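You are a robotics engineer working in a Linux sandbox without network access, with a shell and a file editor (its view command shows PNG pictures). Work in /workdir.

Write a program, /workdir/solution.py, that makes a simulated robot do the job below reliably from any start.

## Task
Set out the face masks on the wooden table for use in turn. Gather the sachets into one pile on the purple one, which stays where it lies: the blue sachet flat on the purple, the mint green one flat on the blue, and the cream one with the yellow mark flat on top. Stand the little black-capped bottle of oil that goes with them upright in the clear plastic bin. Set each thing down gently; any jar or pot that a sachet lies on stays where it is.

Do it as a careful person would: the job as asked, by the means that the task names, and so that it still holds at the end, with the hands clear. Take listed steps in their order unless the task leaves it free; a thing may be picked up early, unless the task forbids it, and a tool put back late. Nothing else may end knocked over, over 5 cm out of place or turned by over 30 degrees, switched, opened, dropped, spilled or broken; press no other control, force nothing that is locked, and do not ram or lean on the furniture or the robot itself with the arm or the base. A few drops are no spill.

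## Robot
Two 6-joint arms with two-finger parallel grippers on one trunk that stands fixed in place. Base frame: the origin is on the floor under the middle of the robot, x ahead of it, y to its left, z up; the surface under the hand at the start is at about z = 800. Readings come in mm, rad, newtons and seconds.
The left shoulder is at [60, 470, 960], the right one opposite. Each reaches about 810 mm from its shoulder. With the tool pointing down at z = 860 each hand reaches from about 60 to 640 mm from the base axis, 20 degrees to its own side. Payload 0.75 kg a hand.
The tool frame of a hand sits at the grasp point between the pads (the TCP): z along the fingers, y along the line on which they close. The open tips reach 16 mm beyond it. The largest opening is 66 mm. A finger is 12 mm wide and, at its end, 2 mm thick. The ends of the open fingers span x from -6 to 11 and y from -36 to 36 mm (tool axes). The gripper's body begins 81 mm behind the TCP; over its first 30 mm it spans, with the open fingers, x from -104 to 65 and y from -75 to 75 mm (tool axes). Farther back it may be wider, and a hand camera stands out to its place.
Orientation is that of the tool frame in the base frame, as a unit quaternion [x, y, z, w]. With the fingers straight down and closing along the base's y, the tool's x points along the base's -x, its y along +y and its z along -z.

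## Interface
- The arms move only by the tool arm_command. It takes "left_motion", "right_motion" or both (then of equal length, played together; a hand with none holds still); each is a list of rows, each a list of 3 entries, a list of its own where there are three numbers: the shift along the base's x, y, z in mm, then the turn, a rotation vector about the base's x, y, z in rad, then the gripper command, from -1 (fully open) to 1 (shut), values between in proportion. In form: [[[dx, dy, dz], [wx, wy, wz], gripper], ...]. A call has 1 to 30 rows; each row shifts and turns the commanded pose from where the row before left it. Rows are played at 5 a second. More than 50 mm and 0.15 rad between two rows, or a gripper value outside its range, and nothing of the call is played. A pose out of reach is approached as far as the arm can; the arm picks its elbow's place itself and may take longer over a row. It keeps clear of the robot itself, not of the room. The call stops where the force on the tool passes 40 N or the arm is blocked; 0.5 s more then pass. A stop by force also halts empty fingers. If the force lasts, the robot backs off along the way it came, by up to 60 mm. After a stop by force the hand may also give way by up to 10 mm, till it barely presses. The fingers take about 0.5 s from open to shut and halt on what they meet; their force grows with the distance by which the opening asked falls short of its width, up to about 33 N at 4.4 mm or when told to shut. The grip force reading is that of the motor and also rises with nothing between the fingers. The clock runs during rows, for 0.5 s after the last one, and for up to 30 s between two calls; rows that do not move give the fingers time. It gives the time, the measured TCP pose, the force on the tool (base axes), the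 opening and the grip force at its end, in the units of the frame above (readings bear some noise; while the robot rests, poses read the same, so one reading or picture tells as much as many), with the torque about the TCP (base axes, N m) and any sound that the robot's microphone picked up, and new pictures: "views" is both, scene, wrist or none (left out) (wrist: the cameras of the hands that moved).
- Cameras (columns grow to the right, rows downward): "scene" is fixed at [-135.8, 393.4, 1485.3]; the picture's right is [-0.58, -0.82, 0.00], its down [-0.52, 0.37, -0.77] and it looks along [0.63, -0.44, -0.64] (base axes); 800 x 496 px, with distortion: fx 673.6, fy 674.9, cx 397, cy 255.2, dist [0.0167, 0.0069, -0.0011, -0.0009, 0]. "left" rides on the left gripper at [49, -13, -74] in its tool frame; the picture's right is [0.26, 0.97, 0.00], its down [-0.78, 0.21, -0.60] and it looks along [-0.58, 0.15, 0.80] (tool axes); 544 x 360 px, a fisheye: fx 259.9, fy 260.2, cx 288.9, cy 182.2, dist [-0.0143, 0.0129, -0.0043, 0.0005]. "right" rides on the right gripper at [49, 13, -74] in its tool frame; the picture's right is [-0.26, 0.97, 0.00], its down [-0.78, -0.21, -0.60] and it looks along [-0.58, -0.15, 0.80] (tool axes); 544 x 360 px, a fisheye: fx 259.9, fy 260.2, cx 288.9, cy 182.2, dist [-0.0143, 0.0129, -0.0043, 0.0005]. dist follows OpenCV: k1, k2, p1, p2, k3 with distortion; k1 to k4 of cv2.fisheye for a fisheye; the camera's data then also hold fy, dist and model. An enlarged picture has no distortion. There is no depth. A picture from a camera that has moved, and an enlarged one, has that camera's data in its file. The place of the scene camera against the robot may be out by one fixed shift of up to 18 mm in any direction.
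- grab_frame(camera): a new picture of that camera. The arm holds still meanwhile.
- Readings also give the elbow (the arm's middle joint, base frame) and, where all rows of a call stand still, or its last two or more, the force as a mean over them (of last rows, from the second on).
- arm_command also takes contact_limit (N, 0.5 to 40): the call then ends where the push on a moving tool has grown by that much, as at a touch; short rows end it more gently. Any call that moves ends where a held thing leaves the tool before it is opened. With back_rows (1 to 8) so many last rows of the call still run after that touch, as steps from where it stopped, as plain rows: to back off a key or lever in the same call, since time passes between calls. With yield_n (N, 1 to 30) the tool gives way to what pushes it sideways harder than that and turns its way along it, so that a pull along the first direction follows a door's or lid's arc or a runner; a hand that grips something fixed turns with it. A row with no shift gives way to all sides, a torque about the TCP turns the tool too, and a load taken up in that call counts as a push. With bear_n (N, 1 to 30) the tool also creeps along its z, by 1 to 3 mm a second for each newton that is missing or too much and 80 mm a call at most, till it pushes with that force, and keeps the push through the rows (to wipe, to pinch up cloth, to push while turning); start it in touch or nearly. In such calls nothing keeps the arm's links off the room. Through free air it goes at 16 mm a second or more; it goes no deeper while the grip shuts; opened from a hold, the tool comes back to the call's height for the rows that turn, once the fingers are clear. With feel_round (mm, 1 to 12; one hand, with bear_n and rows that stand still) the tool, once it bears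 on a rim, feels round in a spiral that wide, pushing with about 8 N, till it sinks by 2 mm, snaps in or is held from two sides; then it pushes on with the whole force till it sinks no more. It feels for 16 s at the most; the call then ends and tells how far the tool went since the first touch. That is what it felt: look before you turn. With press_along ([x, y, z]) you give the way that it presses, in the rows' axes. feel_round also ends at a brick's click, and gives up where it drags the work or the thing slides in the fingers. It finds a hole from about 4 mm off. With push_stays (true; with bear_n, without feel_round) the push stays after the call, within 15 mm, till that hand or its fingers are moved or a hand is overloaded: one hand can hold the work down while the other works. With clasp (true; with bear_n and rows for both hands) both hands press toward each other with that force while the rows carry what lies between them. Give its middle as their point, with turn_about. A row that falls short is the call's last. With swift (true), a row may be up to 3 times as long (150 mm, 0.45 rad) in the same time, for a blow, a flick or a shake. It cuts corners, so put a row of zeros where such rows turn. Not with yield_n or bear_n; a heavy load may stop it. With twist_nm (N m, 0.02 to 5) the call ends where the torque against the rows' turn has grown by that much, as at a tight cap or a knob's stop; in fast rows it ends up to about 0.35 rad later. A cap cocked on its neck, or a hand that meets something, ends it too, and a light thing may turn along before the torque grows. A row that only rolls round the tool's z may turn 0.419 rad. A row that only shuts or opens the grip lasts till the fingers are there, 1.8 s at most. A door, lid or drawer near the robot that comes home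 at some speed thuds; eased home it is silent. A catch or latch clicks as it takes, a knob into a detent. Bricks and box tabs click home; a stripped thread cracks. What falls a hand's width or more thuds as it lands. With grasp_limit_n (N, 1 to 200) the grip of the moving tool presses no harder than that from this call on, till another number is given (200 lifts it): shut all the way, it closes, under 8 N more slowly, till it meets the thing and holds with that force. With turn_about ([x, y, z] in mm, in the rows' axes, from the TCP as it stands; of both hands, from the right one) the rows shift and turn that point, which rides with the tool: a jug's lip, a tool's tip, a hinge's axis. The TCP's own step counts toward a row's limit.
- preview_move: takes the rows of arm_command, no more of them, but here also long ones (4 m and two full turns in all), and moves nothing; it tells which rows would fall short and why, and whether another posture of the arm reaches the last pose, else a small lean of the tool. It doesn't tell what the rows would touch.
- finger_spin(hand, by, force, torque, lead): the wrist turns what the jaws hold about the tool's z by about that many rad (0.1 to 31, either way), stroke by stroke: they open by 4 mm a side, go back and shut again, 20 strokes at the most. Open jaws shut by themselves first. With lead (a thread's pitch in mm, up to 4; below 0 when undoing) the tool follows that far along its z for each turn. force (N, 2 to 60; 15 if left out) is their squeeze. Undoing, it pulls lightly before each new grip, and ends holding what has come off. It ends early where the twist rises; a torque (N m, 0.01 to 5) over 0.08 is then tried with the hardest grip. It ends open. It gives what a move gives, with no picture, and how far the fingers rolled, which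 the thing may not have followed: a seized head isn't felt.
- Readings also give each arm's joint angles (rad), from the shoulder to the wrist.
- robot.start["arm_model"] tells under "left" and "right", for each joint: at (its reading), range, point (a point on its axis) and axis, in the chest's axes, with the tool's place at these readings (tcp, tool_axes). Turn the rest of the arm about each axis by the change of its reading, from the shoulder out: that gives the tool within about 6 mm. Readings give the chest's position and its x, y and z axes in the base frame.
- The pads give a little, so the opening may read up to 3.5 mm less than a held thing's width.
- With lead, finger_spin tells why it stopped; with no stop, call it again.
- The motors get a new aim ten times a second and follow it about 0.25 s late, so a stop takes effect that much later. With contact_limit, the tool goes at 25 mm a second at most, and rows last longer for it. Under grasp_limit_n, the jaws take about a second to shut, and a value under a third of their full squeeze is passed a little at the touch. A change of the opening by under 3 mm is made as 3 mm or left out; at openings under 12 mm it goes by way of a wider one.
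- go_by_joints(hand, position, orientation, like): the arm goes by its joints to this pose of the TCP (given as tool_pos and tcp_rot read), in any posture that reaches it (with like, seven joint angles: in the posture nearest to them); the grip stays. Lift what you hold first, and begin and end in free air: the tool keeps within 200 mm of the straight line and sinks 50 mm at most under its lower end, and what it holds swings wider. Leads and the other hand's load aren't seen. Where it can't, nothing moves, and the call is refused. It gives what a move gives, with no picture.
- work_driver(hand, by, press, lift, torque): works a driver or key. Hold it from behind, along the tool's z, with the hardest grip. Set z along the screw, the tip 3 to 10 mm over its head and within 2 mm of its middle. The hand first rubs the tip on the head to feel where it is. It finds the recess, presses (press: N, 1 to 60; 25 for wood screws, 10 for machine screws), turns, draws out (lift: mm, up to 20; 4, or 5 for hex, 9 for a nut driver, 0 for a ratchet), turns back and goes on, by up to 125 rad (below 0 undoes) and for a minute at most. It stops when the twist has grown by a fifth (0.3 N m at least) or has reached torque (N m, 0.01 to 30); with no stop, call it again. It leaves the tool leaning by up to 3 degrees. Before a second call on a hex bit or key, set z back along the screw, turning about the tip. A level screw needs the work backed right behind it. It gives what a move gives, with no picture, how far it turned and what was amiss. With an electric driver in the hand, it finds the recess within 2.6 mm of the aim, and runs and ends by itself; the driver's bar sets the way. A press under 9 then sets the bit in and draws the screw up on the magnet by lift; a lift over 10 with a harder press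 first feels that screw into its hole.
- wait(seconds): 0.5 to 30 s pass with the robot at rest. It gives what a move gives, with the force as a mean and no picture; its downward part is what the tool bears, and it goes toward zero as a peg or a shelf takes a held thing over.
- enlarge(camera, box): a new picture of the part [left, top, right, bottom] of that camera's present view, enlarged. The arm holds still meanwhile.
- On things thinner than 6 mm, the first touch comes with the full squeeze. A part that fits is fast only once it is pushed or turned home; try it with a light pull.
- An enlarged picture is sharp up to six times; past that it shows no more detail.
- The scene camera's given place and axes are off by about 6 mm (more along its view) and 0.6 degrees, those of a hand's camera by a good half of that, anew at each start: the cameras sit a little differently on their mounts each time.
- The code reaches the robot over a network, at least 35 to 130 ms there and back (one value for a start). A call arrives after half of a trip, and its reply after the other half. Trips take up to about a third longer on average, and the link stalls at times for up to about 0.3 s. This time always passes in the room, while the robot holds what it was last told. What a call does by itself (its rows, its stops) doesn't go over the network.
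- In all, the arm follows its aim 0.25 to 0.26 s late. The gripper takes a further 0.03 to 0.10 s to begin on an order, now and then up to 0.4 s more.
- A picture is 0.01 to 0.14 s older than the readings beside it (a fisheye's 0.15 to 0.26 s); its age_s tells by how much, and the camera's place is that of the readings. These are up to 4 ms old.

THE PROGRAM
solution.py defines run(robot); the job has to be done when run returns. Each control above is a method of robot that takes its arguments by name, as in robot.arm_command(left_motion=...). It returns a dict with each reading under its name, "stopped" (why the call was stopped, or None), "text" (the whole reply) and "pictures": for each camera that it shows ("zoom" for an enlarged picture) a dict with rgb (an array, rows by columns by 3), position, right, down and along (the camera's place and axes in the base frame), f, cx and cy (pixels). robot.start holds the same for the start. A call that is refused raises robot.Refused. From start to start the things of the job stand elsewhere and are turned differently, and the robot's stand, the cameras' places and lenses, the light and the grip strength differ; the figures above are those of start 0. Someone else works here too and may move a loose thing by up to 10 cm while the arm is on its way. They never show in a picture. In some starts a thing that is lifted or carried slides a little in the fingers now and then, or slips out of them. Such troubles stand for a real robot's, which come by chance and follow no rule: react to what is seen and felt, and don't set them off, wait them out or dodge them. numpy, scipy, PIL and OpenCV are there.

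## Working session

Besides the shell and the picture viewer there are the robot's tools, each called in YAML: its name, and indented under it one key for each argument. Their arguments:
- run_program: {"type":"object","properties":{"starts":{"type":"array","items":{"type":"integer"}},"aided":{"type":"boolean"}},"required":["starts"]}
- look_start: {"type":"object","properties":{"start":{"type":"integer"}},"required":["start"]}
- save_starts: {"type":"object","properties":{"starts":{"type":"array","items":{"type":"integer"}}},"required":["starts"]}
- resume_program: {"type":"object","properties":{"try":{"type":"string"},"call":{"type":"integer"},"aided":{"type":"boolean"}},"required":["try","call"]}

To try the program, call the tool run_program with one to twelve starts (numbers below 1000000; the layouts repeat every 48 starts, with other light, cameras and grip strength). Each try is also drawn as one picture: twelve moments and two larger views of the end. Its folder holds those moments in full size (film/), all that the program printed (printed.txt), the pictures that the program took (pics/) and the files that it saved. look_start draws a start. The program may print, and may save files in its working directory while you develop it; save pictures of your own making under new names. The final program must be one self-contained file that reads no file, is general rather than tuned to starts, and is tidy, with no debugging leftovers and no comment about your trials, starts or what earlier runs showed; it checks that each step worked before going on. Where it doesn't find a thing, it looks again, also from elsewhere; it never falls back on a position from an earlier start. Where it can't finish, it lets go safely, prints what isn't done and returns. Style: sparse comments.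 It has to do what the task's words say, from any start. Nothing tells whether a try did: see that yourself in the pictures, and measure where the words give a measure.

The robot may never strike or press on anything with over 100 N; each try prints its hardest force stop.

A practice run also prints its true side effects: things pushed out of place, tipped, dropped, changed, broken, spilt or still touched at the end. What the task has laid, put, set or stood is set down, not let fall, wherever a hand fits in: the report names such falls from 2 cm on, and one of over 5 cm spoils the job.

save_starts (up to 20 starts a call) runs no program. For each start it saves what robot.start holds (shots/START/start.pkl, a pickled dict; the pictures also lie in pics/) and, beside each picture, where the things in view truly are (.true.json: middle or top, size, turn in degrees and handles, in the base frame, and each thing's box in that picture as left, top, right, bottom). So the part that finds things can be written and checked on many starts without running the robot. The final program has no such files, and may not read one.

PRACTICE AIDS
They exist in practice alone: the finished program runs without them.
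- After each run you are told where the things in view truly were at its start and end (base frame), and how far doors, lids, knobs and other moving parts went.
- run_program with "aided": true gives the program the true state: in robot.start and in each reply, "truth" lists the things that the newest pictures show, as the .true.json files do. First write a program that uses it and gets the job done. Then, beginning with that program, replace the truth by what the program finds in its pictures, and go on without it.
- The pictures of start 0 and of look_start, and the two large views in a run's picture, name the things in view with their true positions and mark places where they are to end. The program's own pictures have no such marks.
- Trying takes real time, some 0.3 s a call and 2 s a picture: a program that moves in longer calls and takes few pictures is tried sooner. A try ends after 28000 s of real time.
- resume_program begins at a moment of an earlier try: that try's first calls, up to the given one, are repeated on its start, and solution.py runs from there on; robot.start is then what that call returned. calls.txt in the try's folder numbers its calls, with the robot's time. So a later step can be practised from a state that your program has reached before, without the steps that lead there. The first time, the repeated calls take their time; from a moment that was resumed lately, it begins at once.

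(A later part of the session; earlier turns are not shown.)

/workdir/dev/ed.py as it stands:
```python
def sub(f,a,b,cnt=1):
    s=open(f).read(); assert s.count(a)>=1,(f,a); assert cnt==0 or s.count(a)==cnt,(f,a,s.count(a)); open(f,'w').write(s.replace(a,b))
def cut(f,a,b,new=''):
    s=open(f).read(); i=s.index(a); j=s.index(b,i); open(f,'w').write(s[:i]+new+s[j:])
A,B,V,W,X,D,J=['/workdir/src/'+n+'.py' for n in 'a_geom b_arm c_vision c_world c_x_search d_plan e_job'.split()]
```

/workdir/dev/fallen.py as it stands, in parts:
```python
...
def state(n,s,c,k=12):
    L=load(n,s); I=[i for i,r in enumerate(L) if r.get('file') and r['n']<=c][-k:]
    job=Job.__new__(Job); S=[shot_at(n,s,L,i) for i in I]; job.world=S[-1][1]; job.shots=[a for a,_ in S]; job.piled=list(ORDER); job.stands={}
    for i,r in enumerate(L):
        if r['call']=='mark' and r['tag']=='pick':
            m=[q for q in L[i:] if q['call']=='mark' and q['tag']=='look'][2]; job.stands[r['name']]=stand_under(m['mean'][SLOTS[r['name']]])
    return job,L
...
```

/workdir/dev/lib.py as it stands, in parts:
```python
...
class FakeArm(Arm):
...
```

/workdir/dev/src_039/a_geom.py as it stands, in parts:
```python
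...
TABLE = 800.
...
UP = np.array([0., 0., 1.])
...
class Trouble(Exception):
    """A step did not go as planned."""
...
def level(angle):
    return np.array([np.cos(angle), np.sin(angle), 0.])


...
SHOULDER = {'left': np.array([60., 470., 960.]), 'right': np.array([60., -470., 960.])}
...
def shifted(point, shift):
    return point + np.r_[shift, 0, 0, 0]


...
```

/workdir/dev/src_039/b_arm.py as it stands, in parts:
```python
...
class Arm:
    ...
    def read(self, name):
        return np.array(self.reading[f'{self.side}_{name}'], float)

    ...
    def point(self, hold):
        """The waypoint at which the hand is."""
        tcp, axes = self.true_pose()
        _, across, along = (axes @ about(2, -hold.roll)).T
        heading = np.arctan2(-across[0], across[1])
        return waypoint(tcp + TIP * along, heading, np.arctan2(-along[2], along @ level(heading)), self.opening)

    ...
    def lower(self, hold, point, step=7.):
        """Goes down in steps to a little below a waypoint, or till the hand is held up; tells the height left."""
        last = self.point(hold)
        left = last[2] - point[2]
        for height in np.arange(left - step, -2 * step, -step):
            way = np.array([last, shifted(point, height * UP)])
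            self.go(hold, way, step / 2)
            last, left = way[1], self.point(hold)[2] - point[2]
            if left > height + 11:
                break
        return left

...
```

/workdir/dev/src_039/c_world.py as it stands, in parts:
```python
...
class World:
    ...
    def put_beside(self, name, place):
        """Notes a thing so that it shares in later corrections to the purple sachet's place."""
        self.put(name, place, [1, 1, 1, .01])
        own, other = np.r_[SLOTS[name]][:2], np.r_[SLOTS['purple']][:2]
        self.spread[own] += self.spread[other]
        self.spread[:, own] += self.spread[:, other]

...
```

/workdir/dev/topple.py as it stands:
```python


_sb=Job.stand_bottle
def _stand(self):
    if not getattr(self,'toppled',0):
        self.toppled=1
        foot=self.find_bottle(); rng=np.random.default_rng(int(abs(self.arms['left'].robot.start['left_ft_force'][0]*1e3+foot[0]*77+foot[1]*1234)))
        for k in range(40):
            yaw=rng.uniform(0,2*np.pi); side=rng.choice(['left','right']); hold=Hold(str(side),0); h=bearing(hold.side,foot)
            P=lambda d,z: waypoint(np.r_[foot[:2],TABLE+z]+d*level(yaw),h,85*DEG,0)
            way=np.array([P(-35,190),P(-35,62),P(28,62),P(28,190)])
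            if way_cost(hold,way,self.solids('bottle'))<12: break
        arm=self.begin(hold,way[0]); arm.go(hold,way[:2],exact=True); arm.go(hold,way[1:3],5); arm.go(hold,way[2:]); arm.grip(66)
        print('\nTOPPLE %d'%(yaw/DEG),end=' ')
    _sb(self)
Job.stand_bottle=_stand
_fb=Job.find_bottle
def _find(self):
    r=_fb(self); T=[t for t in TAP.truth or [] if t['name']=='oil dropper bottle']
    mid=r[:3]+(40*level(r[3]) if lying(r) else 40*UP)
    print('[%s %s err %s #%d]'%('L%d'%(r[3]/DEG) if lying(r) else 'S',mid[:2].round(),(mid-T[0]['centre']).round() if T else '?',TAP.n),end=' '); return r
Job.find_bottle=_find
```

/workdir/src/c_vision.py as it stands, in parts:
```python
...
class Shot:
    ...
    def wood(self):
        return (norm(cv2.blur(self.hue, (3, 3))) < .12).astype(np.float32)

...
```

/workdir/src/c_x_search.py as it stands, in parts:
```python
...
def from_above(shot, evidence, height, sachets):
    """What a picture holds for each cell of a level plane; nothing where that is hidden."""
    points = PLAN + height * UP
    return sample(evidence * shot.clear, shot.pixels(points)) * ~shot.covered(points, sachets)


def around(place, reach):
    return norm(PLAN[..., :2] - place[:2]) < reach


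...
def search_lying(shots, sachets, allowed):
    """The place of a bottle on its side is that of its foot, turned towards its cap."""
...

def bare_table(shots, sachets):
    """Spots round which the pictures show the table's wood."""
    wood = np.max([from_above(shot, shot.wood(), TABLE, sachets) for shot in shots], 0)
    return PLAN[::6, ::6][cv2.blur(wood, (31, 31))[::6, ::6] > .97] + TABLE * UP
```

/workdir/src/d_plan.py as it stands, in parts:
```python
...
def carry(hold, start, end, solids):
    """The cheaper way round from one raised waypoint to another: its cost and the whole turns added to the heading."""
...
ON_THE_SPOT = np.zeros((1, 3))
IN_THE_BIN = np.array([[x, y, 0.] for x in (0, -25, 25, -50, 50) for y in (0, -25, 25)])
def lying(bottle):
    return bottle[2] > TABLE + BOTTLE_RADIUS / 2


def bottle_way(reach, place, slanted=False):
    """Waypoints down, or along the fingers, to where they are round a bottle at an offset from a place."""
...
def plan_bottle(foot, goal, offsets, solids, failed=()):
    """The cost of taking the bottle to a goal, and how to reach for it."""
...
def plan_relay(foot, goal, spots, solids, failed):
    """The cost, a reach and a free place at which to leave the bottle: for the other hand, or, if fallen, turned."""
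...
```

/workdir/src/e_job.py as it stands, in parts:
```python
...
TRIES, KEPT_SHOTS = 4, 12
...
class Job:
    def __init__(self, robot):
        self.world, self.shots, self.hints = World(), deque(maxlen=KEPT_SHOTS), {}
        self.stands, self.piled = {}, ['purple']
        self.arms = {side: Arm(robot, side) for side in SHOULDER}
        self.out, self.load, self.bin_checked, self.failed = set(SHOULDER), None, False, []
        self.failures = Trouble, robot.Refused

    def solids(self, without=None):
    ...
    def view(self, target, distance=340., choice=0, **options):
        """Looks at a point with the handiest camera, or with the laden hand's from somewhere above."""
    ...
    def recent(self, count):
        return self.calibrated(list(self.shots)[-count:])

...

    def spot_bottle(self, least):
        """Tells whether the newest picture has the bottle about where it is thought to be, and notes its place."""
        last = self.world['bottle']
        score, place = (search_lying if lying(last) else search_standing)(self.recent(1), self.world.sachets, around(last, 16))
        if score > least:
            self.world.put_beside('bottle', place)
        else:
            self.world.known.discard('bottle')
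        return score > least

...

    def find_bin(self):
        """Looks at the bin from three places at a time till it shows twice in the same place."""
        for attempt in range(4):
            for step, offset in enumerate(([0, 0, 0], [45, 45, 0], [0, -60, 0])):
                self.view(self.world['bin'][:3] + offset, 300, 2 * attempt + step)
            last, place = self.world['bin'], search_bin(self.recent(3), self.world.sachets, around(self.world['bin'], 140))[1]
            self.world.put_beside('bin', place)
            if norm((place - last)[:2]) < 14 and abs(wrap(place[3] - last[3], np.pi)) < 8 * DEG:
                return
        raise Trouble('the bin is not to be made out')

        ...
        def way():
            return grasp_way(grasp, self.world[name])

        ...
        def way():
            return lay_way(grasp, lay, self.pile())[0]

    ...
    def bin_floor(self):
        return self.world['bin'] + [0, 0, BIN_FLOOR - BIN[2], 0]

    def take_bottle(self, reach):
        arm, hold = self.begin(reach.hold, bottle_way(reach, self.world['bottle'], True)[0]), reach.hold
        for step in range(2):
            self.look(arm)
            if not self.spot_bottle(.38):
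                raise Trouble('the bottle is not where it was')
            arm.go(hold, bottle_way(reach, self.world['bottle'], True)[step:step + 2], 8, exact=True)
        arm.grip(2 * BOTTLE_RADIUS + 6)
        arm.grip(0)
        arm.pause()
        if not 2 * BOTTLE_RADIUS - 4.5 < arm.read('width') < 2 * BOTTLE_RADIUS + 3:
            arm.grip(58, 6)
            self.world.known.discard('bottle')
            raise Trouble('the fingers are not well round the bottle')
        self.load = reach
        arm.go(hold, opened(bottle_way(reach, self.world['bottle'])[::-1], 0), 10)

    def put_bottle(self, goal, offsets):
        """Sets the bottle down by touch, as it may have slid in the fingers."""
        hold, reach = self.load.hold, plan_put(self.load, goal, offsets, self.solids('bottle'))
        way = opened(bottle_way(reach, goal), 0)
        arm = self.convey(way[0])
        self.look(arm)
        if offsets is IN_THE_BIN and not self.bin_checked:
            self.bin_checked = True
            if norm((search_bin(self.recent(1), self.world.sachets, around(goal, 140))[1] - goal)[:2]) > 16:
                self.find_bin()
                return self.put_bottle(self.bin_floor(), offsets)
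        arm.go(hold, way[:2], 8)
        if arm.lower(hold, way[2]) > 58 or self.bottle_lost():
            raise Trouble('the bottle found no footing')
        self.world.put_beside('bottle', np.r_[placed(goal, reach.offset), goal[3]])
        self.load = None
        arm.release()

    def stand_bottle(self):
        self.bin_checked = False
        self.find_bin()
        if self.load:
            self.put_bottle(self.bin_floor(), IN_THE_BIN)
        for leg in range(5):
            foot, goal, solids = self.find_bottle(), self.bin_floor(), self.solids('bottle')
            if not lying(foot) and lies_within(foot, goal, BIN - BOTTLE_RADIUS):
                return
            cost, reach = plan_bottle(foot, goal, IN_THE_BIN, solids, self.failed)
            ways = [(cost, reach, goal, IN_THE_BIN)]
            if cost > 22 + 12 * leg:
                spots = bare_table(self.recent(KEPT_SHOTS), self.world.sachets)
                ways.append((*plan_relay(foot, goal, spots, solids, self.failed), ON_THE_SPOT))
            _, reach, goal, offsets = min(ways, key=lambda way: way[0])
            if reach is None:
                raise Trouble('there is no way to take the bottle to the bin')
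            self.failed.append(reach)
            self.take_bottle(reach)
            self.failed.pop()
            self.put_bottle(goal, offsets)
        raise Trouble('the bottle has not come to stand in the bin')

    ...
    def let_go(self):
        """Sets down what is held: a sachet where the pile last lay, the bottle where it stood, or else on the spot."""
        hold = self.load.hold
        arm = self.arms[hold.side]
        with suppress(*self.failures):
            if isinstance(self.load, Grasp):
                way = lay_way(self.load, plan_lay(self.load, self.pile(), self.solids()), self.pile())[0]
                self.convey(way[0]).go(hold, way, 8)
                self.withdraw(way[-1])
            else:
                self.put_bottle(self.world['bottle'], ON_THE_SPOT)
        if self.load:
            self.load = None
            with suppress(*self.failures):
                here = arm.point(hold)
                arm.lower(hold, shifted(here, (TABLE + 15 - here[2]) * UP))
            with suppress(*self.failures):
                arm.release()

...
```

run_program:
  starts: [47,26,20,39,37,36,35,30]
  aided: true

```text
start 47: the program ran to its end; ended at 400 s after 234 calls; force stops 0; side effects: oil bottle tipped; picture: runs/043_start47/film.png
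truly, at the start (base frame, mm): oil dropper bottle middle [350.0, 182.0, 840.0], turned -90.0 degrees; clear organiser bin top [454.0, -113.0, 803.0], turned 76.0 degrees; face mask sachet middle [320.0, 42.0, 897.0], turned -90.0 degrees; face mask sachet middle [515.0, 195.0, 802.0], turned -64.0 degrees; face mask sachet middle [530.0, 392.0, 855.0], turned -90.0 degrees; face mask sachet middle [330.0, 322.0, 855.0], turned -90.0 degrees; cotton bud pot middle [320.0, 42.0, 847.0], turned -90.0 degrees; lid middle [350.0, 182.0, 874.0], turned -90.0 degrees; clear organiser bin middle [454.0, -113.0, 837.0], turned 76.0 degrees; clay mask jar middle [330.0, 322.0, 825.0], turned -90.0 degrees; face cream jar middle [530.0, 392.0, 825.0], turned -90.0 degrees
truly, at the end (base frame, mm): oil dropper bottle middle [306.0, 228.0, 815.0], turned -151.0 degrees; clear organiser bin top [454.0, -113.0, 803.0], turned 76.0 degrees; face mask sachet middle [519.0, 194.0, 807.0]; face mask sachet middle [515.0, 195.0, 802.0], turned -64.0 degrees; face mask sachet middle [517.0, 200.0, 811.0]; face mask sachet middle [512.0, 202.0, 815.0]; lid middle [330.0, 322.0, 848.0], turned -90.0 degrees; clay mask jar middle [330.0, 322.0, 825.0], turned -90.0 degrees; lid middle [530.0, 392.0, 848.0], turned -90.0 degrees; face cream jar middle [530.0, 392.0, 825.0], turned -90.0 degrees; lid middle [290.0, 258.0, 815.0], turned -151.0 degrees
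views 8
bl ld f0 p20 w1.6/0 >+59 p57/68 s0 (2 -4 t-3) 
mi lu f90 p20 w1.4/1 w1.4/1 >-71 p38/68 s0 (-6 1 t-1) 
cr lu f90 p20 w1.3/2 w1.3/1 >-61 p38/68 s0 (-7 -2 t-3) [S [345. 185.] err [-5.  3.  0.] #132] 
TOPPLE 128 [L119 [302. 225.] err [-4. -2.  0.] #167] 
bottle l p0 w30.2 Setback: the left arm cannot take up a planned pose
@183 Setback: there is no way to set the bottle down
@193 Setback: there is no way to set the bottle down
@202 Setback: there is no way to set the bottle down
@211 w30.2 dz-5 Not done: the bottle does not stand in the bin
M249

start 26: the program ran to its end; ended at 417 s after 239 calls; force stops 0; side effects: none; picture: runs/043_start26/film.png
truly, at the start (base frame, mm): oil dropper bottle middle [400.0, 149.0, 840.0], turned -90.0 degrees; clear organiser bin top [530.0, -41.0, 803.0], turned 0.0 degrees; face mask sachet middle [370.0, 9.0, 897.0], turned -90.0 degrees; face mask sachet middle [593.0, 180.0, 802.0], turned -56.0 degrees; face mask sachet middle [580.0, 359.0, 855.0], turned -90.0 degrees; face mask sachet middle [380.0, 289.0, 855.0], turned -90.0 degrees; cotton bud pot middle [370.0, 9.0, 847.0], turned -90.0 degrees; lid middle [400.0, 149.0, 874.0], turned -90.0 degrees; clay mask jar middle [380.0, 289.0, 825.0], turned -90.0 degrees; clear organiser bin middle [530.0, -41.0, 837.0], turned 0.0 degrees; face cream jar middle [580.0, 359.0, 825.0], turned -90.0 degrees
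truly, at the end (base frame, mm): oil dropper bottle middle [534.0, -18.0, 843.0], turned -2.0 degrees; clear organiser bin top [532.0, -44.0, 803.0], turned 2.0 degrees; face mask sachet middle [604.0, 182.0, 807.0]; face mask sachet middle [593.0, 180.0, 802.0], turned -56.0 degrees; face mask sachet middle [597.0, 178.0, 811.0]; face mask sachet middle [591.0, 185.0, 815.0]; lid middle [380.0, 289.0, 848.0], turned -90.0 degrees; clay mask jar middle [380.0, 289.0, 825.0], turned -90.0 degrees; lid middle [580.0, 359.0, 848.0], turned -90.0 degrees; dial middle [-50.0, -720.0, 868.0], turned to 0.0 degrees (shut 0.0, open 355.0); face cream jar middle [580.0, 359.0, 825.0], turned -90.0 degrees
truly, parts that move: dial turns from 0 (shut) to 355 (open) degrees: 0 at the start, 0 to 0 on the way, 0 at the end
views 6
bl ld f0 p20 w1.9/1 >+22 p47/48 s0 o12 (0 3 t2) 
mi lu f90 p20 w1.9/0 w1.4/2 >-58 p38/39 s0 (1 -2 t-7) 
cr lu f90 p20 w1.4/1 w1.9/0 >-58 p38/39 s0 (-7 0 t0) [S [400. 152.] err [0. 4. 0.] #130] 
TOPPLE 334 [L328 [441.  86.] err [2. 3. 0.] #164] 
bottle l p18 w30.4 w30.4 dz-2 [L88 [316.  82.] err [-1.  2.  1.] #201] 
bottle l p50 w30.2 w30.2 dz2 [S [538. -18.] err [ 4.  0. -3.] #238] Done: the sachets are piled and the bottle stands in the bin.
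M249

start 20: the program ran to its end; ended at 676 s after 399 calls; force stops 0; side effects: oil bottle broken; spilled 28 ml or g; oil bottle/cap was pushed out of place; something was spilt; picture: runs/043_start20/film.png
truly, at the start (base frame, mm): oil dropper bottle middle [344.0, -10.0, 840.0], turned -90.0 degrees; clear organiser bin top [506.0, -200.0, 803.0], turned 69.0 degrees; face mask sachet middle [314.0, -150.0, 897.0], turned -90.0 degrees; face mask sachet middle [546.0, 29.0, 802.0], turned -33.0 degrees; face mask sachet middle [524.0, 200.0, 855.0], turned -90.0 degrees; face mask sachet middle [324.0, 130.0, 855.0], turned -90.0 degrees; cotton bud pot middle [314.0, -150.0, 847.0], turned -90.0 degrees; lid middle [344.0, -10.0, 874.0], turned -90.0 degrees; clay mask jar middle [324.0, 130.0, 825.0], turned -90.0 degrees; clear organiser bin middle [506.0, -200.0, 837.0], turned 69.0 degrees; face cream jar middle [524.0, 200.0, 825.0], turned -90.0 degrees
truly, at the end (base frame, mm): oil dropper bottle middle [8038.0, -7254.0, -59962.0], turned -84.0 degrees; clear organiser bin top [506.0, -200.0, 803.0], turned 69.0 degrees; face mask sachet middle [545.0, 34.0, 807.0]; face mask sachet middle [546.0, 29.0, 802.0], turned -33.0 degrees; face mask sachet middle [536.0, 34.0, 811.0]; face mask sachet middle [534.0, 30.0, 815.0]
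views 8
bl ru f90 p20 w1.6/0 w1.6/0 >+25 p47/48 s0 (1 5 t3) 
mi lu f90 p20 w2.0/3 w2.0/3 >-52 p57/58 s0 (-9 -5 t1) 
cr lu f90 p20 w1.4/1 w1.5/1 >-22 p47/48 s0 (-8 -4 t1) [S [348.  -8.] err [4. 2. 0.] #136] 
TOPPLE 210 Setback: the bottle is not to be seen
@231 Setback: the bottle is not to be seen
@330 [S [ 582. -395.] err [-7456.  6859. 60802.] #354] 
bottle r p85 Setback: the fingers are not well round the bottle
@368 [S [ 595. -428.] err [-7443.  6826. 60802.] #395] 
bottle r p72 Setback: the bottle is not where it was
@398 Not done: the bottle does not stand in the bin
M249

start 39: the program ran to its end; ended at 437 s after 242 calls; force stops 0; side effects: oil bottle tipped; picture: runs/043_start39/film.png
truly, at the start (base frame, mm): oil dropper bottle middle [348.0, -10.0, 840.0], turned -90.0 degrees; clear organiser bin top [517.0, -160.0, 803.0], turned -95.0 degrees; face mask sachet middle [318.0, -150.0, 897.0], turned -90.0 degrees; face mask sachet middle [556.0, 58.0, 802.0], turned 127.0 degrees; face mask sachet middle [528.0, 200.0, 855.0], turned -90.0 degrees; face mask sachet middle [328.0, 130.0, 855.0], turned -90.0 degrees; cotton bud pot middle [318.0, -150.0, 847.0], turned -90.0 degrees; lid middle [348.0, -10.0, 874.0], turned -90.0 degrees; clear organiser bin middle [517.0, -160.0, 837.0], turned -95.0 degrees; clay mask jar middle [328.0, 130.0, 825.0], turned -90.0 degrees; face cream jar middle [528.0, 200.0, 825.0], turned -90.0 degrees
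truly, at the end (base frame, mm): oil dropper bottle middle [401.0, -68.0, 815.0], turned 90.0 degrees; clear organiser bin top [531.0, -164.0, 803.0], turned -96.0 degrees; face mask sachet middle [564.0, 65.0, 806.0]; face mask sachet middle [556.0, 58.0, 802.0], turned 127.0 degrees; face mask sachet middle [557.0, 65.0, 811.0]; face mask sachet middle [553.0, 62.0, 815.0]
views 6
bl ru f90 p20 w1.8/1 w1.6/1 >+36 p47/48 s20 (11 3 t6) 
mi lu f90 p20 w2.0/0 w1.8/1 >-39 p57/58 s0 (-5 0 t1) 
cr lu f90 p20 w2.4/0 w1.6/2 >-50 p57/58 s0 (-5 -2 t-1) [S [350. -10.] err [2. 0. 0.] #132] 
TOPPLE 348 [L0 [402. -78.] err [0. 0. 0.] #165] 
bottle r p0 w30.8 Setback: the right arm cannot take up a planned pose
@182 Setback: there is no way to set the bottle down
@201 Setback: there is no way to set the bottle down
@210 Setback: there is no way to set the bottle down
@219 w30.4 dz-2 Not done: the bottle does not stand in the bin
M248

start 37: the program ran to its end; ended at 438 s after 252 calls; force stops 0; side effects: none; picture: runs/043_start37/film.png
truly, at the start (base frame, mm): oil dropper bottle middle [400.0, 74.0, 840.0], turned -90.0 degrees; clear organiser bin top [522.0, -176.0, 803.0], turned 167.0 degrees; face mask sachet middle [370.0, -66.0, 897.0], turned -90.0 degrees; face mask sachet middle [609.0, 52.0, 802.0], turned 14.0 degrees; face mask sachet middle [580.0, 284.0, 855.0], turned -90.0 degrees; face mask sachet middle [380.0, 214.0, 855.0], turned -90.0 degrees; cotton bud pot middle [370.0, -66.0, 847.0], turned -90.0 degrees; clay mask jar middle [380.0, 214.0, 825.0], turned -90.0 degrees; lid middle [400.0, 74.0, 874.0], turned -90.0 degrees; clear organiser bin middle [522.0, -176.0, 837.0], turned 167.0 degrees
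truly, at the end (base frame, mm): oil dropper bottle middle [523.0, -176.0, 843.0], turned -163.0 degrees; clear organiser bin top [521.0, -176.0, 803.0], turned 167.0 degrees; face mask sachet middle [605.0, 55.0, 807.0]; face mask sachet middle [609.0, 52.0, 802.0], turned 14.0 degrees; face mask sachet middle [603.0, 58.0, 811.0]; face mask sachet middle [607.0, 60.0, 815.0]; lid middle [380.0, 214.0, 848.0], turned -90.0 degrees; clay mask jar middle [380.0, 214.0, 825.0], turned -90.0 degrees
views 5
bl lu f102 p20 w2.0/2 w1.8/1 >-17 p47/48 s0 o13 (5 1 t1) 
mi lu f90 p20 w2.0/0 w2.0/0 >-57 p38/39 s0 (-6 0 t-7) 
cr lu f90 p20 w1.8/0 w1.8/1 >-57 p38/39 s0 (-6 2 t-2) [S [400.  78.] err [0. 4. 0.] #141] 
TOPPLE 77 [L64 [450. 126.] err [2. 2. 0.] #176] 
bottle l p32 w30.2 w30.2 dz1 [S [318.   5.] err [0. 3. 0.] #215] 
bottle r p85 w30.2 w30.2 dz-3 [S [ 528. -172.] err [ 4.  4. -3.] #251] Done: the sachets are piled and the bottle stands in the bin.
M250

start 36: the program ran to its end; ended at 424 s after 245 calls; force stops 0; side effects: oil bottle tipped; picture: runs/043_start36/film.png
truly, at the start (base frame, mm): oil dropper bottle middle [350.0, 169.0, 840.0], turned -90.0 degrees; clear organiser bin top [465.0, -15.0, 803.0], turned 2.0 degrees; face mask sachet middle [320.0, 29.0, 897.0], turned -90.0 degrees; face mask sachet middle [575.0, 256.0, 802.0], turned 72.0 degrees; face mask sachet middle [530.0, 379.0, 855.0], turned -90.0 degrees; face mask sachet middle [330.0, 309.0, 855.0], turned -90.0 degrees; cotton bud pot middle [320.0, 29.0, 847.0], turned -90.0 degrees; lid middle [350.0, 169.0, 874.0], turned -90.0 degrees; clear organiser bin middle [465.0, -15.0, 837.0], turned 2.0 degrees; clay mask jar middle [330.0, 309.0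, 825.0], turned -90.0 degrees
truly, at the end (base frame, mm): oil dropper bottle middle [309.0, 117.0, 815.0], turned -59.0 degrees; clear organiser bin top [465.0, -15.0, 803.0], turned 2.0 degrees; face mask sachet middle [582.0, 249.0, 807.0]; face mask sachet middle [575.0, 256.0, 802.0], turned 72.0 degrees; face mask sachet middle [577.0, 250.0, 811.0]; face mask sachet middle [579.0, 251.0, 815.0]; lid middle [330.0, 309.0, 848.0], turned -90.0 degrees; clay mask jar middle [330.0, 309.0, 825.0], turned -90.0 degrees; lid middle [530.0, 378.0, 848.0], turned -90.0 degrees; face cream jar middle [530.0, 378.0, 825.0], turned -90.0 degrees
views 8
bl ld f0 p20 w1.4/0 >+8 p57/68 s0 o12 (7 6 t2) 
mi lu f90 p20 w1.8/0 w1.4/0 >-102 p47/48 s0 (2 -1 t4) 
cr lu f90 p20 w1.8/0 w1.8/3 >-102 p47/48 s0 (1 2 t4) [S [350. 172.] err [0. 4. 0.] #146] 
TOPPLE 218 [L208 [305. 121.] err [1. 0. 0.] #178] 
bottle l p-18 w30.1 Setback: the left arm cannot take up a planned pose
@194 Setback: there is no way to set the bottle down
@204 Setback: there is no way to set the bottle down
@213 Setback: there is no way to set the bottle down
@222 w30.1 dz-3 Not done: the bottle does not stand in the bin
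M250

start 35: the program ran to its end; ended at 778 s after 480 calls; force stops 0; side effects: oil bottle tipped; picture: runs/043_start35/film.png
truly, at the start (base frame, mm): oil dropper bottle middle [283.0, -10.0, 840.0], turned -90.0 degrees; clear organiser bin top [419.0, -242.0, 803.0], turned 93.0 degrees; face mask sachet middle [253.0, -150.0, 897.0], turned -90.0 degrees; face mask sachet middle [476.0, -7.0, 802.0], turned -95.0 degrees; face mask sachet middle [463.0, 200.0, 855.0], turned -90.0 degrees; face mask sachet middle [263.0, 130.0, 855.0], turned -90.0 degrees; clear organiser bin middle [419.0, -242.0, 837.0], turned 93.0 degrees; cotton bud pot middle [253.0, -150.0, 847.0], turned -90.0 degrees; lid middle [283.0, -10.0, 874.0], turned -90.0 degrees; clay mask jar middle [263.0, 130.0, 825.0], turned -90.0 degrees; face cream jar middle [463.0, 200.0, 825.0], turned -90.0 degrees
truly, at the end (base frame, mm): clear organiser bin top [419.0, -242.0, 803.0], turned 93.0 degrees; face mask sachet middle [487.0, -12.0, 807.0]; face mask sachet middle [476.0, -7.0, 802.0], turned -95.0 degrees; face mask sachet middle [485.0, -6.0, 811.0]; face mask sachet middle [483.0, -5.0, 815.0]; clear organiser bin middle [419.0, -242.0, 837.0], turned 93.0 degrees
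views 7
bl rd f0 p20 w1.8/2 >+18 p57/58 s0 (8 -8 t-10) 
mi lu f90 p20 w2.0/0 w2.0/1 >-109 p38/39 s0 (-5 2 t3) 
cr lu f78 p20 w2.0/1 w1.8/0 >-109 p38/39 s0 (-3 1 t-6) [S [282. -10.] err [-0.  0.  0.] #132] 
TOPPLE 162 Setback: the bottle is not to be seen
@227 [S [ 530. -425.] err [-438. -730.  824.] #266] 
bottle r p85 Setback: the bottle is not where it was
@269 [S [ 510. -522.] err [-458. -828.  824.] #368] 
bottle r p72 Setback: the bottle is not where it was
@374 [S [ 505. -528.] err [-463. -832.  824.] #476] 
bottle r p85 Setback: the bottle is not where it was
@479 Not done: the bottle does not stand in the bin
M251

start 30: the program ran to its end; ended at 653 s after 362 calls; force stops 1, the hardest at 40 N; side effects: oil bottle tipped; picture: runs/043_start30/film.png
truly, at the start (base frame, mm): oil dropper bottle middle [343.0, -10.0, 840.0], turned -90.0 degrees; clear organiser bin top [486.0, -213.0, 803.0], turned 97.0 degrees; face mask sachet middle [313.0, -150.0, 897.0], turned -90.0 degrees; face mask sachet middle [531.0, -26.0, 802.0], turned 76.0 degrees; face mask sachet middle [523.0, 200.0, 855.0], turned -90.0 degrees; face mask sachet middle [323.0, 130.0, 855.0], turned -90.0 degrees; cotton bud pot middle [313.0, -150.0, 847.0], turned -90.0 degrees; lid middle [343.0, -10.0, 874.0], turned -90.0 degrees; clay mask jar middle [323.0, 130.0, 825.0], turned -90.0 degrees; face cream jar middle [523.0, 200.0, 825.0], turned -90.0 degrees; clear organiser bin middle [486.0, -213.0, 837.0], turned 97.0 degrees
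truly, at the end (base frame, mm): oil dropper bottle middle [391.0, -120.0, 815.0], turned -90.0 degrees; clear organiser bin top [515.0, -249.0, 803.0], turned 112.0 degrees; face mask sachet middle [534.0, -24.0, 807.0]; face mask sachet middle [532.0, -26.0, 802.0], turned 76.0 degrees; face mask sachet middle [528.0, -19.0, 811.0]; face mask sachet middle [530.0, -19.0, 815.0]
truly, parts that move: dial turns from 0 (shut) to 355 (open) degrees: 0 at the start, 0 to 0 on the way, 0 at the end
views 8
bl ru f90 p20 w1.8/0 w1.8/0 >+13 p57/58 s0 (3 1 t1) 
mi lu f90 p20 w1.8/0 w1.4/1 >-66 p38/39 s0 (-5 -1 t0) 
cr lu f90 p20 w1.0/2 w2.1/3 >-66 p38/39 s0 ~133 (-5 0 t-2) [S [348. -10.] err [4. 0. 0.] #143] 
TOPPLE 357 [L352 [ 395. -138.] err [ 5. -1.  0.] #222] 
bottle r p0 Setback: the right arm stopped: stopped in row 8 (right hand): the force on the tool passed its limit at 40 N (the readings are from after the stop); the commanded pose is now the measured one
@231 [L0 [ 395. -120.] err [ 4. -3.  0.] #292] 
bottle r p0 w30.4 Setback: the right arm cannot take up a planned pose
@311 Setback: there is no way to set the bottle down
@330 Setback: there is no way to set the bottle down
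@339 w30.4 dz-2 Not done: the bottle does not stand in the bin
M249
```

```bash
cd /workdir; export OMP_NUM_THREADS=1 OPENBLAS_NUM_THREADS=1; cat > /tmp/t.py <<'E'
exec(open("/workdir/dev/fallen.py").read().rsplit("if __name__",1)[0])
for s,c,c2 in ((47,167,183),(39,165,182),(36,178,194)):
    job,L=state(43,s,c); solids=job.solids('bottle'); spots=bare_table(job.recent(12),job.world.sachets)
    foot=search_lying(job.recent(1),job.world.sachets,around(job.world['bottle'],16))[1]
    cost,r,stop=plan_relay(foot,job.bin_floor(),spots,solids,())
    print(s,foot,cost,r.hold,r.pitch,stop)
    last=[q for q in L if q['n']<=c2 and 'left_tool_pos' in q][-1]; arm=FakeArm(r.hold.side,last); arm.offsets=job.world[r.hold.side][:6]; arm.slack=np.zeros(3); arm.opening=0
    print(' here',arm.point(r.hold),'plan',bottle_way(r,foot)[0],arm.joints, [q['call'] for q in L if c2-4<q['n']<=c2])
    end=bottle_way(r,stop)[0]
    for st in (bottle_way(r,foot)[0],arm.point(r.hold)):
        cc,w=carry(r.hold,st,end,solids); print(' ',cc,w[[0,-1],3],why(r.hold,w,solids))
E
python /tmp/t.py
```

```text
47 [322.5  190.   816.     2.09] 57.28267743991376 Hold(side='left', roll=-1.5707963267948966) 0.0 [284.34   9.34 816.     3.93]
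 here [254.72 -17.9  897.06  -0.78   1.57   0.  ] plan [302.5  224.64 969.     3.67   1.57  46.  ] [ 1.21  0.66  1.08 -0.03  1.38  2.02] ['arm_command', 'wait', 'grab_frame', 'mark', 'arm_command']
  0.9162978572970226 [3.67 5.5 ] jump 0.16 span 572 q5 1.31 lim 0.56(j4) table 257 body 50 fing 50 arm 50
  0.0026960933856363667 [-0.78 -0.79] jump 0.07 span 572 q5 1.41 lim 0.56(j4) table 185 body 50 fing 42 arm 50
39 [362.5 -77.5 816.    0. ] 76.02296103162519 Hold(side='right', roll=0) 0.0 [356.5   -5.   816.     3.14]
 here [316.75  -5.51 897.68  -3.14   1.58   0.  ] plan [402.5  -77.5  969.     0.     1.57  46.  ] [ 1.09  0.68  1.04 -0.05  1.42 -2.06] ['arm_command', 'wait', 'grab_frame', 'mark', 'arm_command']
  1.5707963267948966 [0.   3.14] jump 0.12 span 575 q5 1.61 lim 0.55(j4) table 257 body 50 fing 50 arm 50
  0.00279719313759319 [-3.14 -3.14] jump 0.07 span 575 q5 1.42 lim 0.55(j1) table 186 body 50 fing 50 arm 50
36 [340.   140.   816.     3.63] 50.57464040208992 Hold(side='left', roll=1.5707963267948966) -0.3141592653589793 [270.    -8.5  816.     4.71]
 here [273.58 -47.76 898.3   -0.     1.26   0.  ] plan [307.38 117.4  969.44   5.2    1.26  46.  ] [ 1.3   0.72  0.99 -0.29  1.34 -0.21] ['arm_command', 'wait', 'grab_frame', 'mark', 'arm_command']
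  0.5410520681182422 [5.2  6.28] jump 0.21 span 575 q5 0.98 lim 0.54(j1) table 230 body 50 fing 50 arm 50
  0.0016306891672890345 [-0.  0.] jump 0.05 span 575 q5 1.34 lim 0.51(j1) table 160 body 50 fing 47 arm 50
```

```bash
cd /workdir; export OMP_NUM_THREADS=1 OPENBLAS_NUM_THREADS=1; cat > /tmp/e.py <<'E'
exec(open('dev/ed.py').read())
sub(B,'''        last = self.point(hold)
        left = last[2] - point[2]
''','''        left = self.point(hold)[2] - point[2]
        last = shifted(point, left * UP)
''')
cut(X,'def bare_table(','\n\n# ----' if 0 else 'PLAN[::6, ::6][','''def wood_share(shots, sachets):
    """How much of the table's wood the pictures show round each cell."""
    return cv2.blur(np.max([from_above(shot, shot.wood(), TABLE, sachets) for shot in shots], 0), (31, 31))


def bare_table(shots, sachets):
    return ''')
sub(X,'cv2.blur(wood, (31, 31))[::6, ::6] > .97','wood_share(shots, sachets)[::6, ::6] > .97')
cut(J,'    def spot_bottle(','    def find_bin(','''    def spot_bottle(self, guess, least):
        """Tells whether the newest picture has the bottle about at a place, and notes where."""
        search = search_lying if lying(guess) else search_standing
        score, place = search(self.recent(1), self.world.sachets, around(guess, 16))
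        if score > least:
            self.world.put_beside('bottle', place)
        else:
            self.world.known.discard('bottle')
        return score > least

    def guess_bottle(self, count, allowed):
        allowed = allowed & (wood_share(self.recent(KEPT_SHOTS), self.world.sachets) > .3)
        finds = [search(self.recent(count), self.world.sachets, allowed) for search in (search_standing, search_lying)]
        return max(finds, key=lambda find: find[0])[1]

    def find_bottle(self):
        """Looks at the bottle's place, then round about; it takes several views to tell standing from fallen."""
        guess = last = self.world['bottle']
        untried = around(last, 350)
        for attempt in range(6):
            if 'bottle' not in self.world.known:
                self.view([*(last[:3] + 35 * attempt * level(2.4 * attempt))[:2], TABLE + 50], 400)
                guess = self.guess_bottle(1, untried)
                untried &= ~around(guess, 30)
                for step in range(3):
                    self.view([*(guess[:3] + 60 * level(2.1 * step))[:2], TABLE + 50], 380, step)
                guess = self.guess_bottle(3, around(guess, 120))
            self.view([*guess[:2], TABLE + 70], 300, attempt)
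            if self.spot_bottle(guess, .58):
                return self.world['bottle']
        raise Trouble('the bottle is not to be seen')

''')
sub(J,'self.spot_bottle(.38)',"self.spot_bottle(self.world['bottle'], .38)")
sub(J,'''    def put_bottle(self, goal, offsets):
        """Sets the bottle down by touch, as it may have slid in the fingers."""
''','''    def put_bottle(self, stop):
        """Sets the bottle down at a stop, or without one in the bin; by touch, as it may have slid in the fingers."""
        goal, offsets = (self.bin_floor(), IN_THE_BIN) if stop is None else (stop, ON_THE_SPOT)
''')
sub(J,'if offsets is IN_THE_BIN and not self.bin_checked:','if stop is None and not self.bin_checked:')
sub(J,'return self.put_bottle(self.bin_floor(), offsets)','return self.put_bottle(stop)')
sub(J,'''            self.put_bottle(self.bin_floor(), IN_THE_BIN)
''','''            self.put_bottle(self.stop)
''')
cut(J,'            cost, reach = plan_bottle(foot, goal, IN_THE_BIN','            if reach is None:','''            ways = [(*plan_bottle(foot, goal, IN_THE_BIN, solids, self.failed), None)]
            if ways[0][0] > 22 + 12 * leg:
                spots = bare_table(self.recent(KEPT_SHOTS), self.world.sachets)
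                ways.append(plan_relay(foot, goal, spots, solids, self.failed))
            _, reach, self.stop = min(ways, key=lambda way: way[0])
''')
sub(J,'''            self.put_bottle(goal, offsets)
''','''            self.put_bottle(self.stop)
''')
sub(J,"self.put_bottle(self.world['bottle'], ON_THE_SPOT)","self.put_bottle(self.world['bottle'])")
sub(J,'''        self.out, self.load, self.bin_checked, self.failed = set(SHOULDER), None, False, []
''','''        self.out, self.load, self.stop, self.bin_checked, self.failed = set(SHOULDER), None, None, False, []
''')
E
python /tmp/e.py; tail -12 src/c_x_search.py; dev/mk.sh dev/spy.py dev/topple.py
```

```text
    rough = best_match(layers, np.arange(0, 180, 3) * DEG, allowed)[3]
    score, x, y, yaw = best_match(layers, rough + np.arange(-2, 3) * DEG, allowed)
    return score, np.array([x, y, TABLE + BIN[2], yaw])


def wood_share(shots, sachets):
    """How much of the table's wood the pictures show round each cell."""
    return cv2.blur(np.max([from_above(shot, shot.wood(), TABLE, sachets) for shot in shots], 0), (31, 31))


def bare_table(shots, sachets):
    return PLAN[::6, ::6][wood_share(shots, sachets)[::6, ::6] > .97] + TABLE * UP
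```

run_program:
  starts: [47,39,36,32,31,27]
  aided: true

```text
start 47: the program ran to its end; ended at 457 s after 256 calls; force stops 1, the hardest at 45 N; side effects: none; picture: runs/044_start47/film.png
truly, at the start (base frame, mm): oil dropper bottle middle [350.0, 182.0, 840.0], turned -90.0 degrees; clear organiser bin top [454.0, -113.0, 803.0], turned 76.0 degrees; face mask sachet middle [320.0, 42.0, 897.0], turned -90.0 degrees; face mask sachet middle [515.0, 195.0, 802.0], turned -64.0 degrees; face mask sachet middle [530.0, 392.0, 855.0], turned -90.0 degrees; face mask sachet middle [330.0, 322.0, 855.0], turned -90.0 degrees; cotton bud pot middle [320.0, 42.0, 847.0], turned -90.0 degrees; lid middle [350.0, 182.0, 874.0], turned -90.0 degrees; clear organiser bin middle [454.0, -113.0, 837.0], turned 76.0 degrees; clay mask jar middle [330.0, 322.0, 825.0], turned -90.0 degrees; face cream jar middle [530.0, 392.0, 825.0], turned -90.0 degrees
truly, at the end (base frame, mm): oil dropper bottle middle [444.0, -69.0, 844.0], turned -57.0 degrees; clear organiser bin top [456.0, -113.0, 803.0], turned 76.0 degrees; face mask sachet middle [516.0, 194.0, 807.0]; face mask sachet middle [515.0, 195.0, 802.0], turned -64.0 degrees; face mask sachet middle [515.0, 200.0, 811.0]; face mask sachet middle [512.0, 201.0, 815.0]; lid middle [331.0, 325.0, 848.0], turned -90.0 degrees; clay mask jar middle [331.0, 325.0, 825.0], turned -90.0 degrees; lid middle [530.0, 392.0, 848.0], turned -90.0 degrees; face cream jar middle [530.0, 392.0, 825.0], turned -90.0 degrees
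views 8
bl ld f0 p20 w1.6/0 >+59 p57/68 s0 (4 1 t2) 
mi lu f90 p20 w1.4/1 w1.4/1 >-71 p38/68 s0 (-7 3 t0) 
cr lu f90 p20 w2.0/3 w1.6/0 >-61 p38/68 s0 (-7 0 t-9) [S [348. 188.] err [-2.  6.  0.] #134] 
TOPPLE 170 [L184 [285. 275.] err [-3.  5.  0.] #170] 
bottle l p32 w30.2 w30.1 dz33 [S [432. -50.] err [-4. 20. -4.] #229] 
bottle r p85 Setback: the right arm stopped: stopped in row 11 (right hand): the force on the tool passed its limit at 45 N (the readings are from after the stop); the commanded pose is now the measured one
@237 [S [440. -50.] err [-4. 19. -4.] #253] Done: the sachets are piled and the bottle stands in the bin.
M250

start 39: the program ran to its end; ended at 456 s after 244 calls; force stops 0; side effects: none; picture: runs/044_start39/film.png
truly, at the start (base frame, mm): oil dropper bottle middle [348.0, -10.0, 840.0], turned -90.0 degrees; clear organiser bin top [517.0, -160.0, 803.0], turned -95.0 degrees; face mask sachet middle [318.0, -150.0, 897.0], turned -90.0 degrees; face mask sachet middle [556.0, 58.0, 802.0], turned 127.0 degrees; face mask sachet middle [528.0, 200.0, 855.0], turned -90.0 degrees; face mask sachet middle [328.0, 130.0, 855.0], turned -90.0 degrees; cotton bud pot middle [318.0, -150.0, 847.0], turned -90.0 degrees; lid middle [348.0, -10.0, 874.0], turned -90.0 degrees; clear organiser bin middle [517.0, -160.0, 837.0], turned -95.0 degrees; clay mask jar middle [328.0, 130.0, 825.0], turned -90.0 degrees; face cream jar middle [528.0, 200.0, 825.0], turned -90.0 degrees
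truly, at the end (base frame, mm): oil dropper bottle middle [520.0, -163.0, 843.0], turned 133.0 degrees; clear organiser bin top [517.0, -160.0, 803.0], turned -95.0 degrees; face mask sachet middle [553.0, 51.0, 806.0]; face mask sachet middle [556.0, 58.0, 802.0], turned 127.0 degrees; face mask sachet middle [544.0, 65.0, 811.0]; face mask sachet middle [546.0, 65.0, 815.0]
views 6
bl ru f90 p20 w1.8/0 w1.6/2 >+36 p47/48 s20 (-4 0 t1) 
mi lu f90 p20 w1.6/1 w2.0/1 >-50 p57/58 s0 (-6 -2 t-6) 
cr lu f90 p20 w2.0/1 w2.0/0 >-50 p57/58 s0 (-12 -2 t-5) [S [350.  -8.] err [2. 2. 0.] #136] 
TOPPLE 162 [L160 [292.  26.] err [ 8. -8.  0.] #170] 
bottle l p25 w30.6 w30.4 dz-4 [S [320.  -5.] err [3. 0. 0.] #207] 
bottle r p85 w30.4 w30.4 dz-2 [S [ 525. -162.] err [ 5.  0. -3.] #243] Done: the sachets are piled and the bottle stands in the bin.
M250

start 36: the program ran to its end; ended at 456 s after 241 calls; force stops 0; side effects: none; picture: runs/044_start36/film.png
truly, at the start (base frame, mm): oil dropper bottle middle [350.0, 169.0, 840.0], turned -90.0 degrees; clear organiser bin top [465.0, -15.0, 803.0], turned 2.0 degrees; face mask sachet middle [320.0, 29.0, 897.0], turned -90.0 degrees; face mask sachet middle [575.0, 256.0, 802.0], turned 72.0 degrees; face mask sachet middle [530.0, 379.0, 855.0], turned -90.0 degrees; face mask sachet middle [330.0, 309.0, 855.0], turned -90.0 degrees; cotton bud pot middle [320.0, 29.0, 847.0], turned -90.0 degrees; lid middle [350.0, 169.0, 874.0], turned -90.0 degrees; clear organiser bin middle [465.0, -15.0, 837.0], turned 2.0 degrees; clay mask jar middle [330.0, 309.0, 825.0], turned -90.0 degrees
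truly, at the end (base frame, mm): oil dropper bottle middle [466.0, -34.0, 843.0], turned 107.0 degrees; clear organiser bin top [464.0, -16.0, 803.0], turned 1.0 degrees; face mask sachet middle [576.0, 246.0, 807.0]; face mask sachet middle [575.0, 256.0, 802.0], turned 72.0 degrees; face mask sachet middle [577.0, 258.0, 811.0]; face mask sachet middle [579.0, 259.0, 815.0]; lid middle [330.0, 309.0, 848.0], turned -90.0 degrees; clay mask jar middle [330.0, 309.0, 825.0], turned -90.0 degrees; lid middle [530.0, 378.0, 848.0], turned -90.0 degrees; face cream jar middle [530.0, 378.0, 825.0], turned -90.0 degrees
views 8
bl ld f0 p20 w1.8/1 >+8 p57/68 s0 o12 (2 7 t2) 
mi lu f90 p20 w1.0/0 w1.0/1 >-102 p47/48 s0 (-5 -2 t7) 
cr lu f90 p20 w2.4/0 w1.4/1 >-102 p47/68 s0 (-4 -2 t3) [S [350. 172.] err [0. 4. 0.] #134] 
TOPPLE 218 [L208 [307. 129.] err [-1.  2.  0.] #166] 
bottle l p-18 w30.1 w30.1 dz5 [L272 [256. -35.] err [-2.  1.  1.] #201] 
bottle r p50 w30.1 w30.1 dz3 [S [465. -30.] err [-1.  4. -3.] #239] Done: the sachets are piled and the bottle stands in the bin.
M248

start 32: the program ran to its end; ended at 452 s after 246 calls; force stops 0; side effects: none; picture: runs/044_start32/film.png
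truly, at the start (base frame, mm): oil dropper bottle middle [400.0, 110.0, 840.0], turned -90.0 degrees; clear organiser bin top [511.0, -128.0, 803.0], turned 2.0 degrees; face mask sachet middle [370.0, -30.0, 897.0], turned -90.0 degrees; face mask sachet middle [608.0, 88.0, 802.0], turned -169.0 degrees; face mask sachet middle [580.0, 320.0, 855.0], turned -90.0 degrees; face mask sachet middle [380.0, 250.0, 855.0], turned -90.0 degrees; cotton bud pot middle [370.0, -30.0, 847.0], turned -90.0 degrees; clay mask jar middle [380.0, 250.0, 825.0], turned -90.0 degrees; lid middle [400.0, 110.0, 874.0], turned -90.0 degrees; clear organiser bin middle [511.0, -128.0, 837.0], turned 2.0 degrees; face cream jar middle [580.0, 320.0, 825.0], turned -90.0 degrees
truly, at the end (base frame, mm): oil dropper bottle middle [512.0, -125.0, 843.0], turned -163.0 degrees; clear organiser bin top [512.0, -129.0, 803.0], turned 2.0 degrees; face mask sachet middle [625.0, 83.0, 807.0]; face mask sachet middle [608.0, 88.0, 802.0], turned -169.0 degrees; face mask sachet middle [613.0, 87.0, 811.0]; face mask sachet middle [613.0, 88.0, 814.0]; lid middle [379.0, 257.0, 848.0], turned -90.0 degrees; clay mask jar middle [379.0, 257.0, 825.0], turned -90.0 degrees; lid middle [580.0, 318.0, 848.0], turned -90.0 degrees
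views 5
bl lu f102 p20 w1.2/1 w1.5/1 >-14 p47/48 s0 o12 (3 -2 t1) 
mi lu f90 p20 w1.9/0 w1.7/1 >-64 p38/39 s0 (-4 -3 t-3) 
cr lu f90 p20 w1.8/1 w1.7/1 >-64 p38/39 s0 (0 1 t-2) [S [402. 112.] err [2. 2. 0.] #136] 
TOPPLE 135 [L119 [402. 177.] err [4. 0. 0.] #172] 
bottle l p25 w30.5 w30.5 dz-3 [S [322. -98.] err [4. 6. 0.] #209] 
bottle r p85 w30.8 w30.8 dz-0 [S [ 518. -118.] err [ 6.  8. -3.] #245] Done: the sachets are piled and the bottle stands in the bin.
M247

start 31: the program ran to its end; ended at 647 s after 340 calls; force stops 0; side effects: oil bottle tipped; clear bin was pushed out of place; clear bin is still touched; picture: runs/044_start31/film.png
truly, at the start (base frame, mm): oil dropper bottle middle [300.0, -60.0, 840.0], turned -90.0 degrees; clear organiser bin top [436.0, -237.0, 803.0], turned -84.0 degrees; face mask sachet middle [270.0, -200.0, 897.0], turned -90.0 degrees; face mask sachet middle [570.0, -20.0, 802.0], turned -139.0 degrees; face mask sachet middle [480.0, 150.0, 855.0], turned -90.0 degrees; face mask sachet middle [280.0, 80.0, 855.0], turned -90.0 degrees; lid middle [300.0, -60.0, 874.0], turned -90.0 degrees; cotton bud pot middle [270.0, -200.0, 847.0], turned -90.0 degrees; clay mask jar middle [280.0, 80.0, 825.0], turned -90.0 degrees; clear organiser bin middle [436.0, -237.0, 837.0], turned -84.0 degrees; face cream jar middle [480.0, 150.0, 825.0], turned -90.0 degrees
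truly, at the end (base frame, mm): oil dropper bottle middle [284.0, -20.0, 816.0], turned -62.0 degrees; clear organiser bin top [178.0, 20.0, 835.0], turned 118.0 degrees; face mask sachet middle [573.0, -20.0, 807.0]; face mask sachet middle [570.0, -20.0, 802.0], turned -139.0 degrees; face mask sachet middle [574.0, -16.0, 811.0]; face mask sachet middle [564.0, -17.0, 815.0]; cotton bud pot middle [270.0, -199.0, 847.0], turned -90.0 degrees
views 7
bl ru f102 p20 w1.7/1 w1.5/2 >+21 p47/48 s0 (2 0 t8) 
mi ru f78 p20 w1.5/1 w1.9/1 >+21 p47/48 s0 (3 3 t0) 
cr lu f90 p20 w1.9/3 w1.7/0 >-24 p47/48 s20 (-9 -1 t-6) [S [302. -60.] err [2. 0. 0.] #142] 
TOPPLE 351 [L0 [ 358. -160.] err [4. 1. 0.] #192] 
bottle r p0 w33.2 w36.9 dz5 [L224 [279.  -0.] err [8. 2. 1.] #231] 
bottle r p25 Setback: the fingers are not well round the bottle
@245 Setback: the bin is not to be made out
@285 Setback: a picture shows no table
@303 Setback: the bin is not to be made out
@339 Not done: the bottle does not stand in the bin
M250

start 27: the program ran to its end; ended at 434 s after 238 calls; force stops 0; side effects: none; picture: runs/044_start27/film.png
truly, at the start (base frame, mm): oil dropper bottle middle [400.0, 53.0, 840.0], turned -90.0 degrees; clear organiser bin top [522.0, -181.0, 803.0], turned -162.0 degrees; face mask sachet middle [370.0, -87.0, 897.0], turned -90.0 degrees; face mask sachet middle [661.0, 93.0, 802.0], turned -156.0 degrees; face mask sachet middle [580.0, 263.0, 855.0], turned -90.0 degrees; face mask sachet middle [380.0, 193.0, 855.0], turned -90.0 degrees; clay mask jar middle [380.0, 193.0, 825.0], turned -90.0 degrees; lid middle [400.0, 53.0, 874.0], turned -90.0 degrees; cotton bud pot middle [370.0, -87.0, 847.0], turned -90.0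 degrees; face cream jar middle [580.0, 263.0, 825.0], turned -90.0 degrees; clear organiser bin middle [522.0, -181.0, 837.0], turned -162.0 degrees
truly, at the end (base frame, mm): oil dropper bottle middle [525.0, -181.0, 843.0], turned -133.0 degrees; clear organiser bin top [522.0, -181.0, 803.0], turned -162.0 degrees; face mask sachet middle [669.0, 93.0, 807.0]; face mask sachet middle [661.0, 93.0, 802.0], turned -156.0 degrees; face mask sachet middle [662.0, 89.0, 811.0]; face mask sachet middle [662.0, 89.0, 815.0]; lid middle [380.0, 189.0, 848.0], turned -90.0 degrees
truly, parts that move: dial turns from 0 (shut) to 355 (open) degrees: 0 at the start, 0 to 0 on the way, 0 at the end
views 5
bl ld f0 p20 w1.3/0 Tnan >-2 p38/39 s0 (-2 2 t2) 
mi lu f90 p20 w2.1/2 w1.3/1 >-12 p47/48 s20 (-6 -4 t-1) 
cr lu f90 p20 w1.5/1 w2.1/1 >-12 p47/48 s20 (-3 -3 t-2) [S [400.  55.] err [0. 2. 0.] #127] 
TOPPLE 63 [L64 [450.  93.] err [ 3. -2.  0.] #161] 
bottle l p32 w30.0 w30.0 dz11 [S [315. -20.] err [1. 0. 0.] #199] 
bottle r p85 w30.0 w30.0 dz6 [S [ 528. -180.] err [ 2.  1. -3.] #237] Done: the sachets are piled and the bottle stands in the bin.
M250
```

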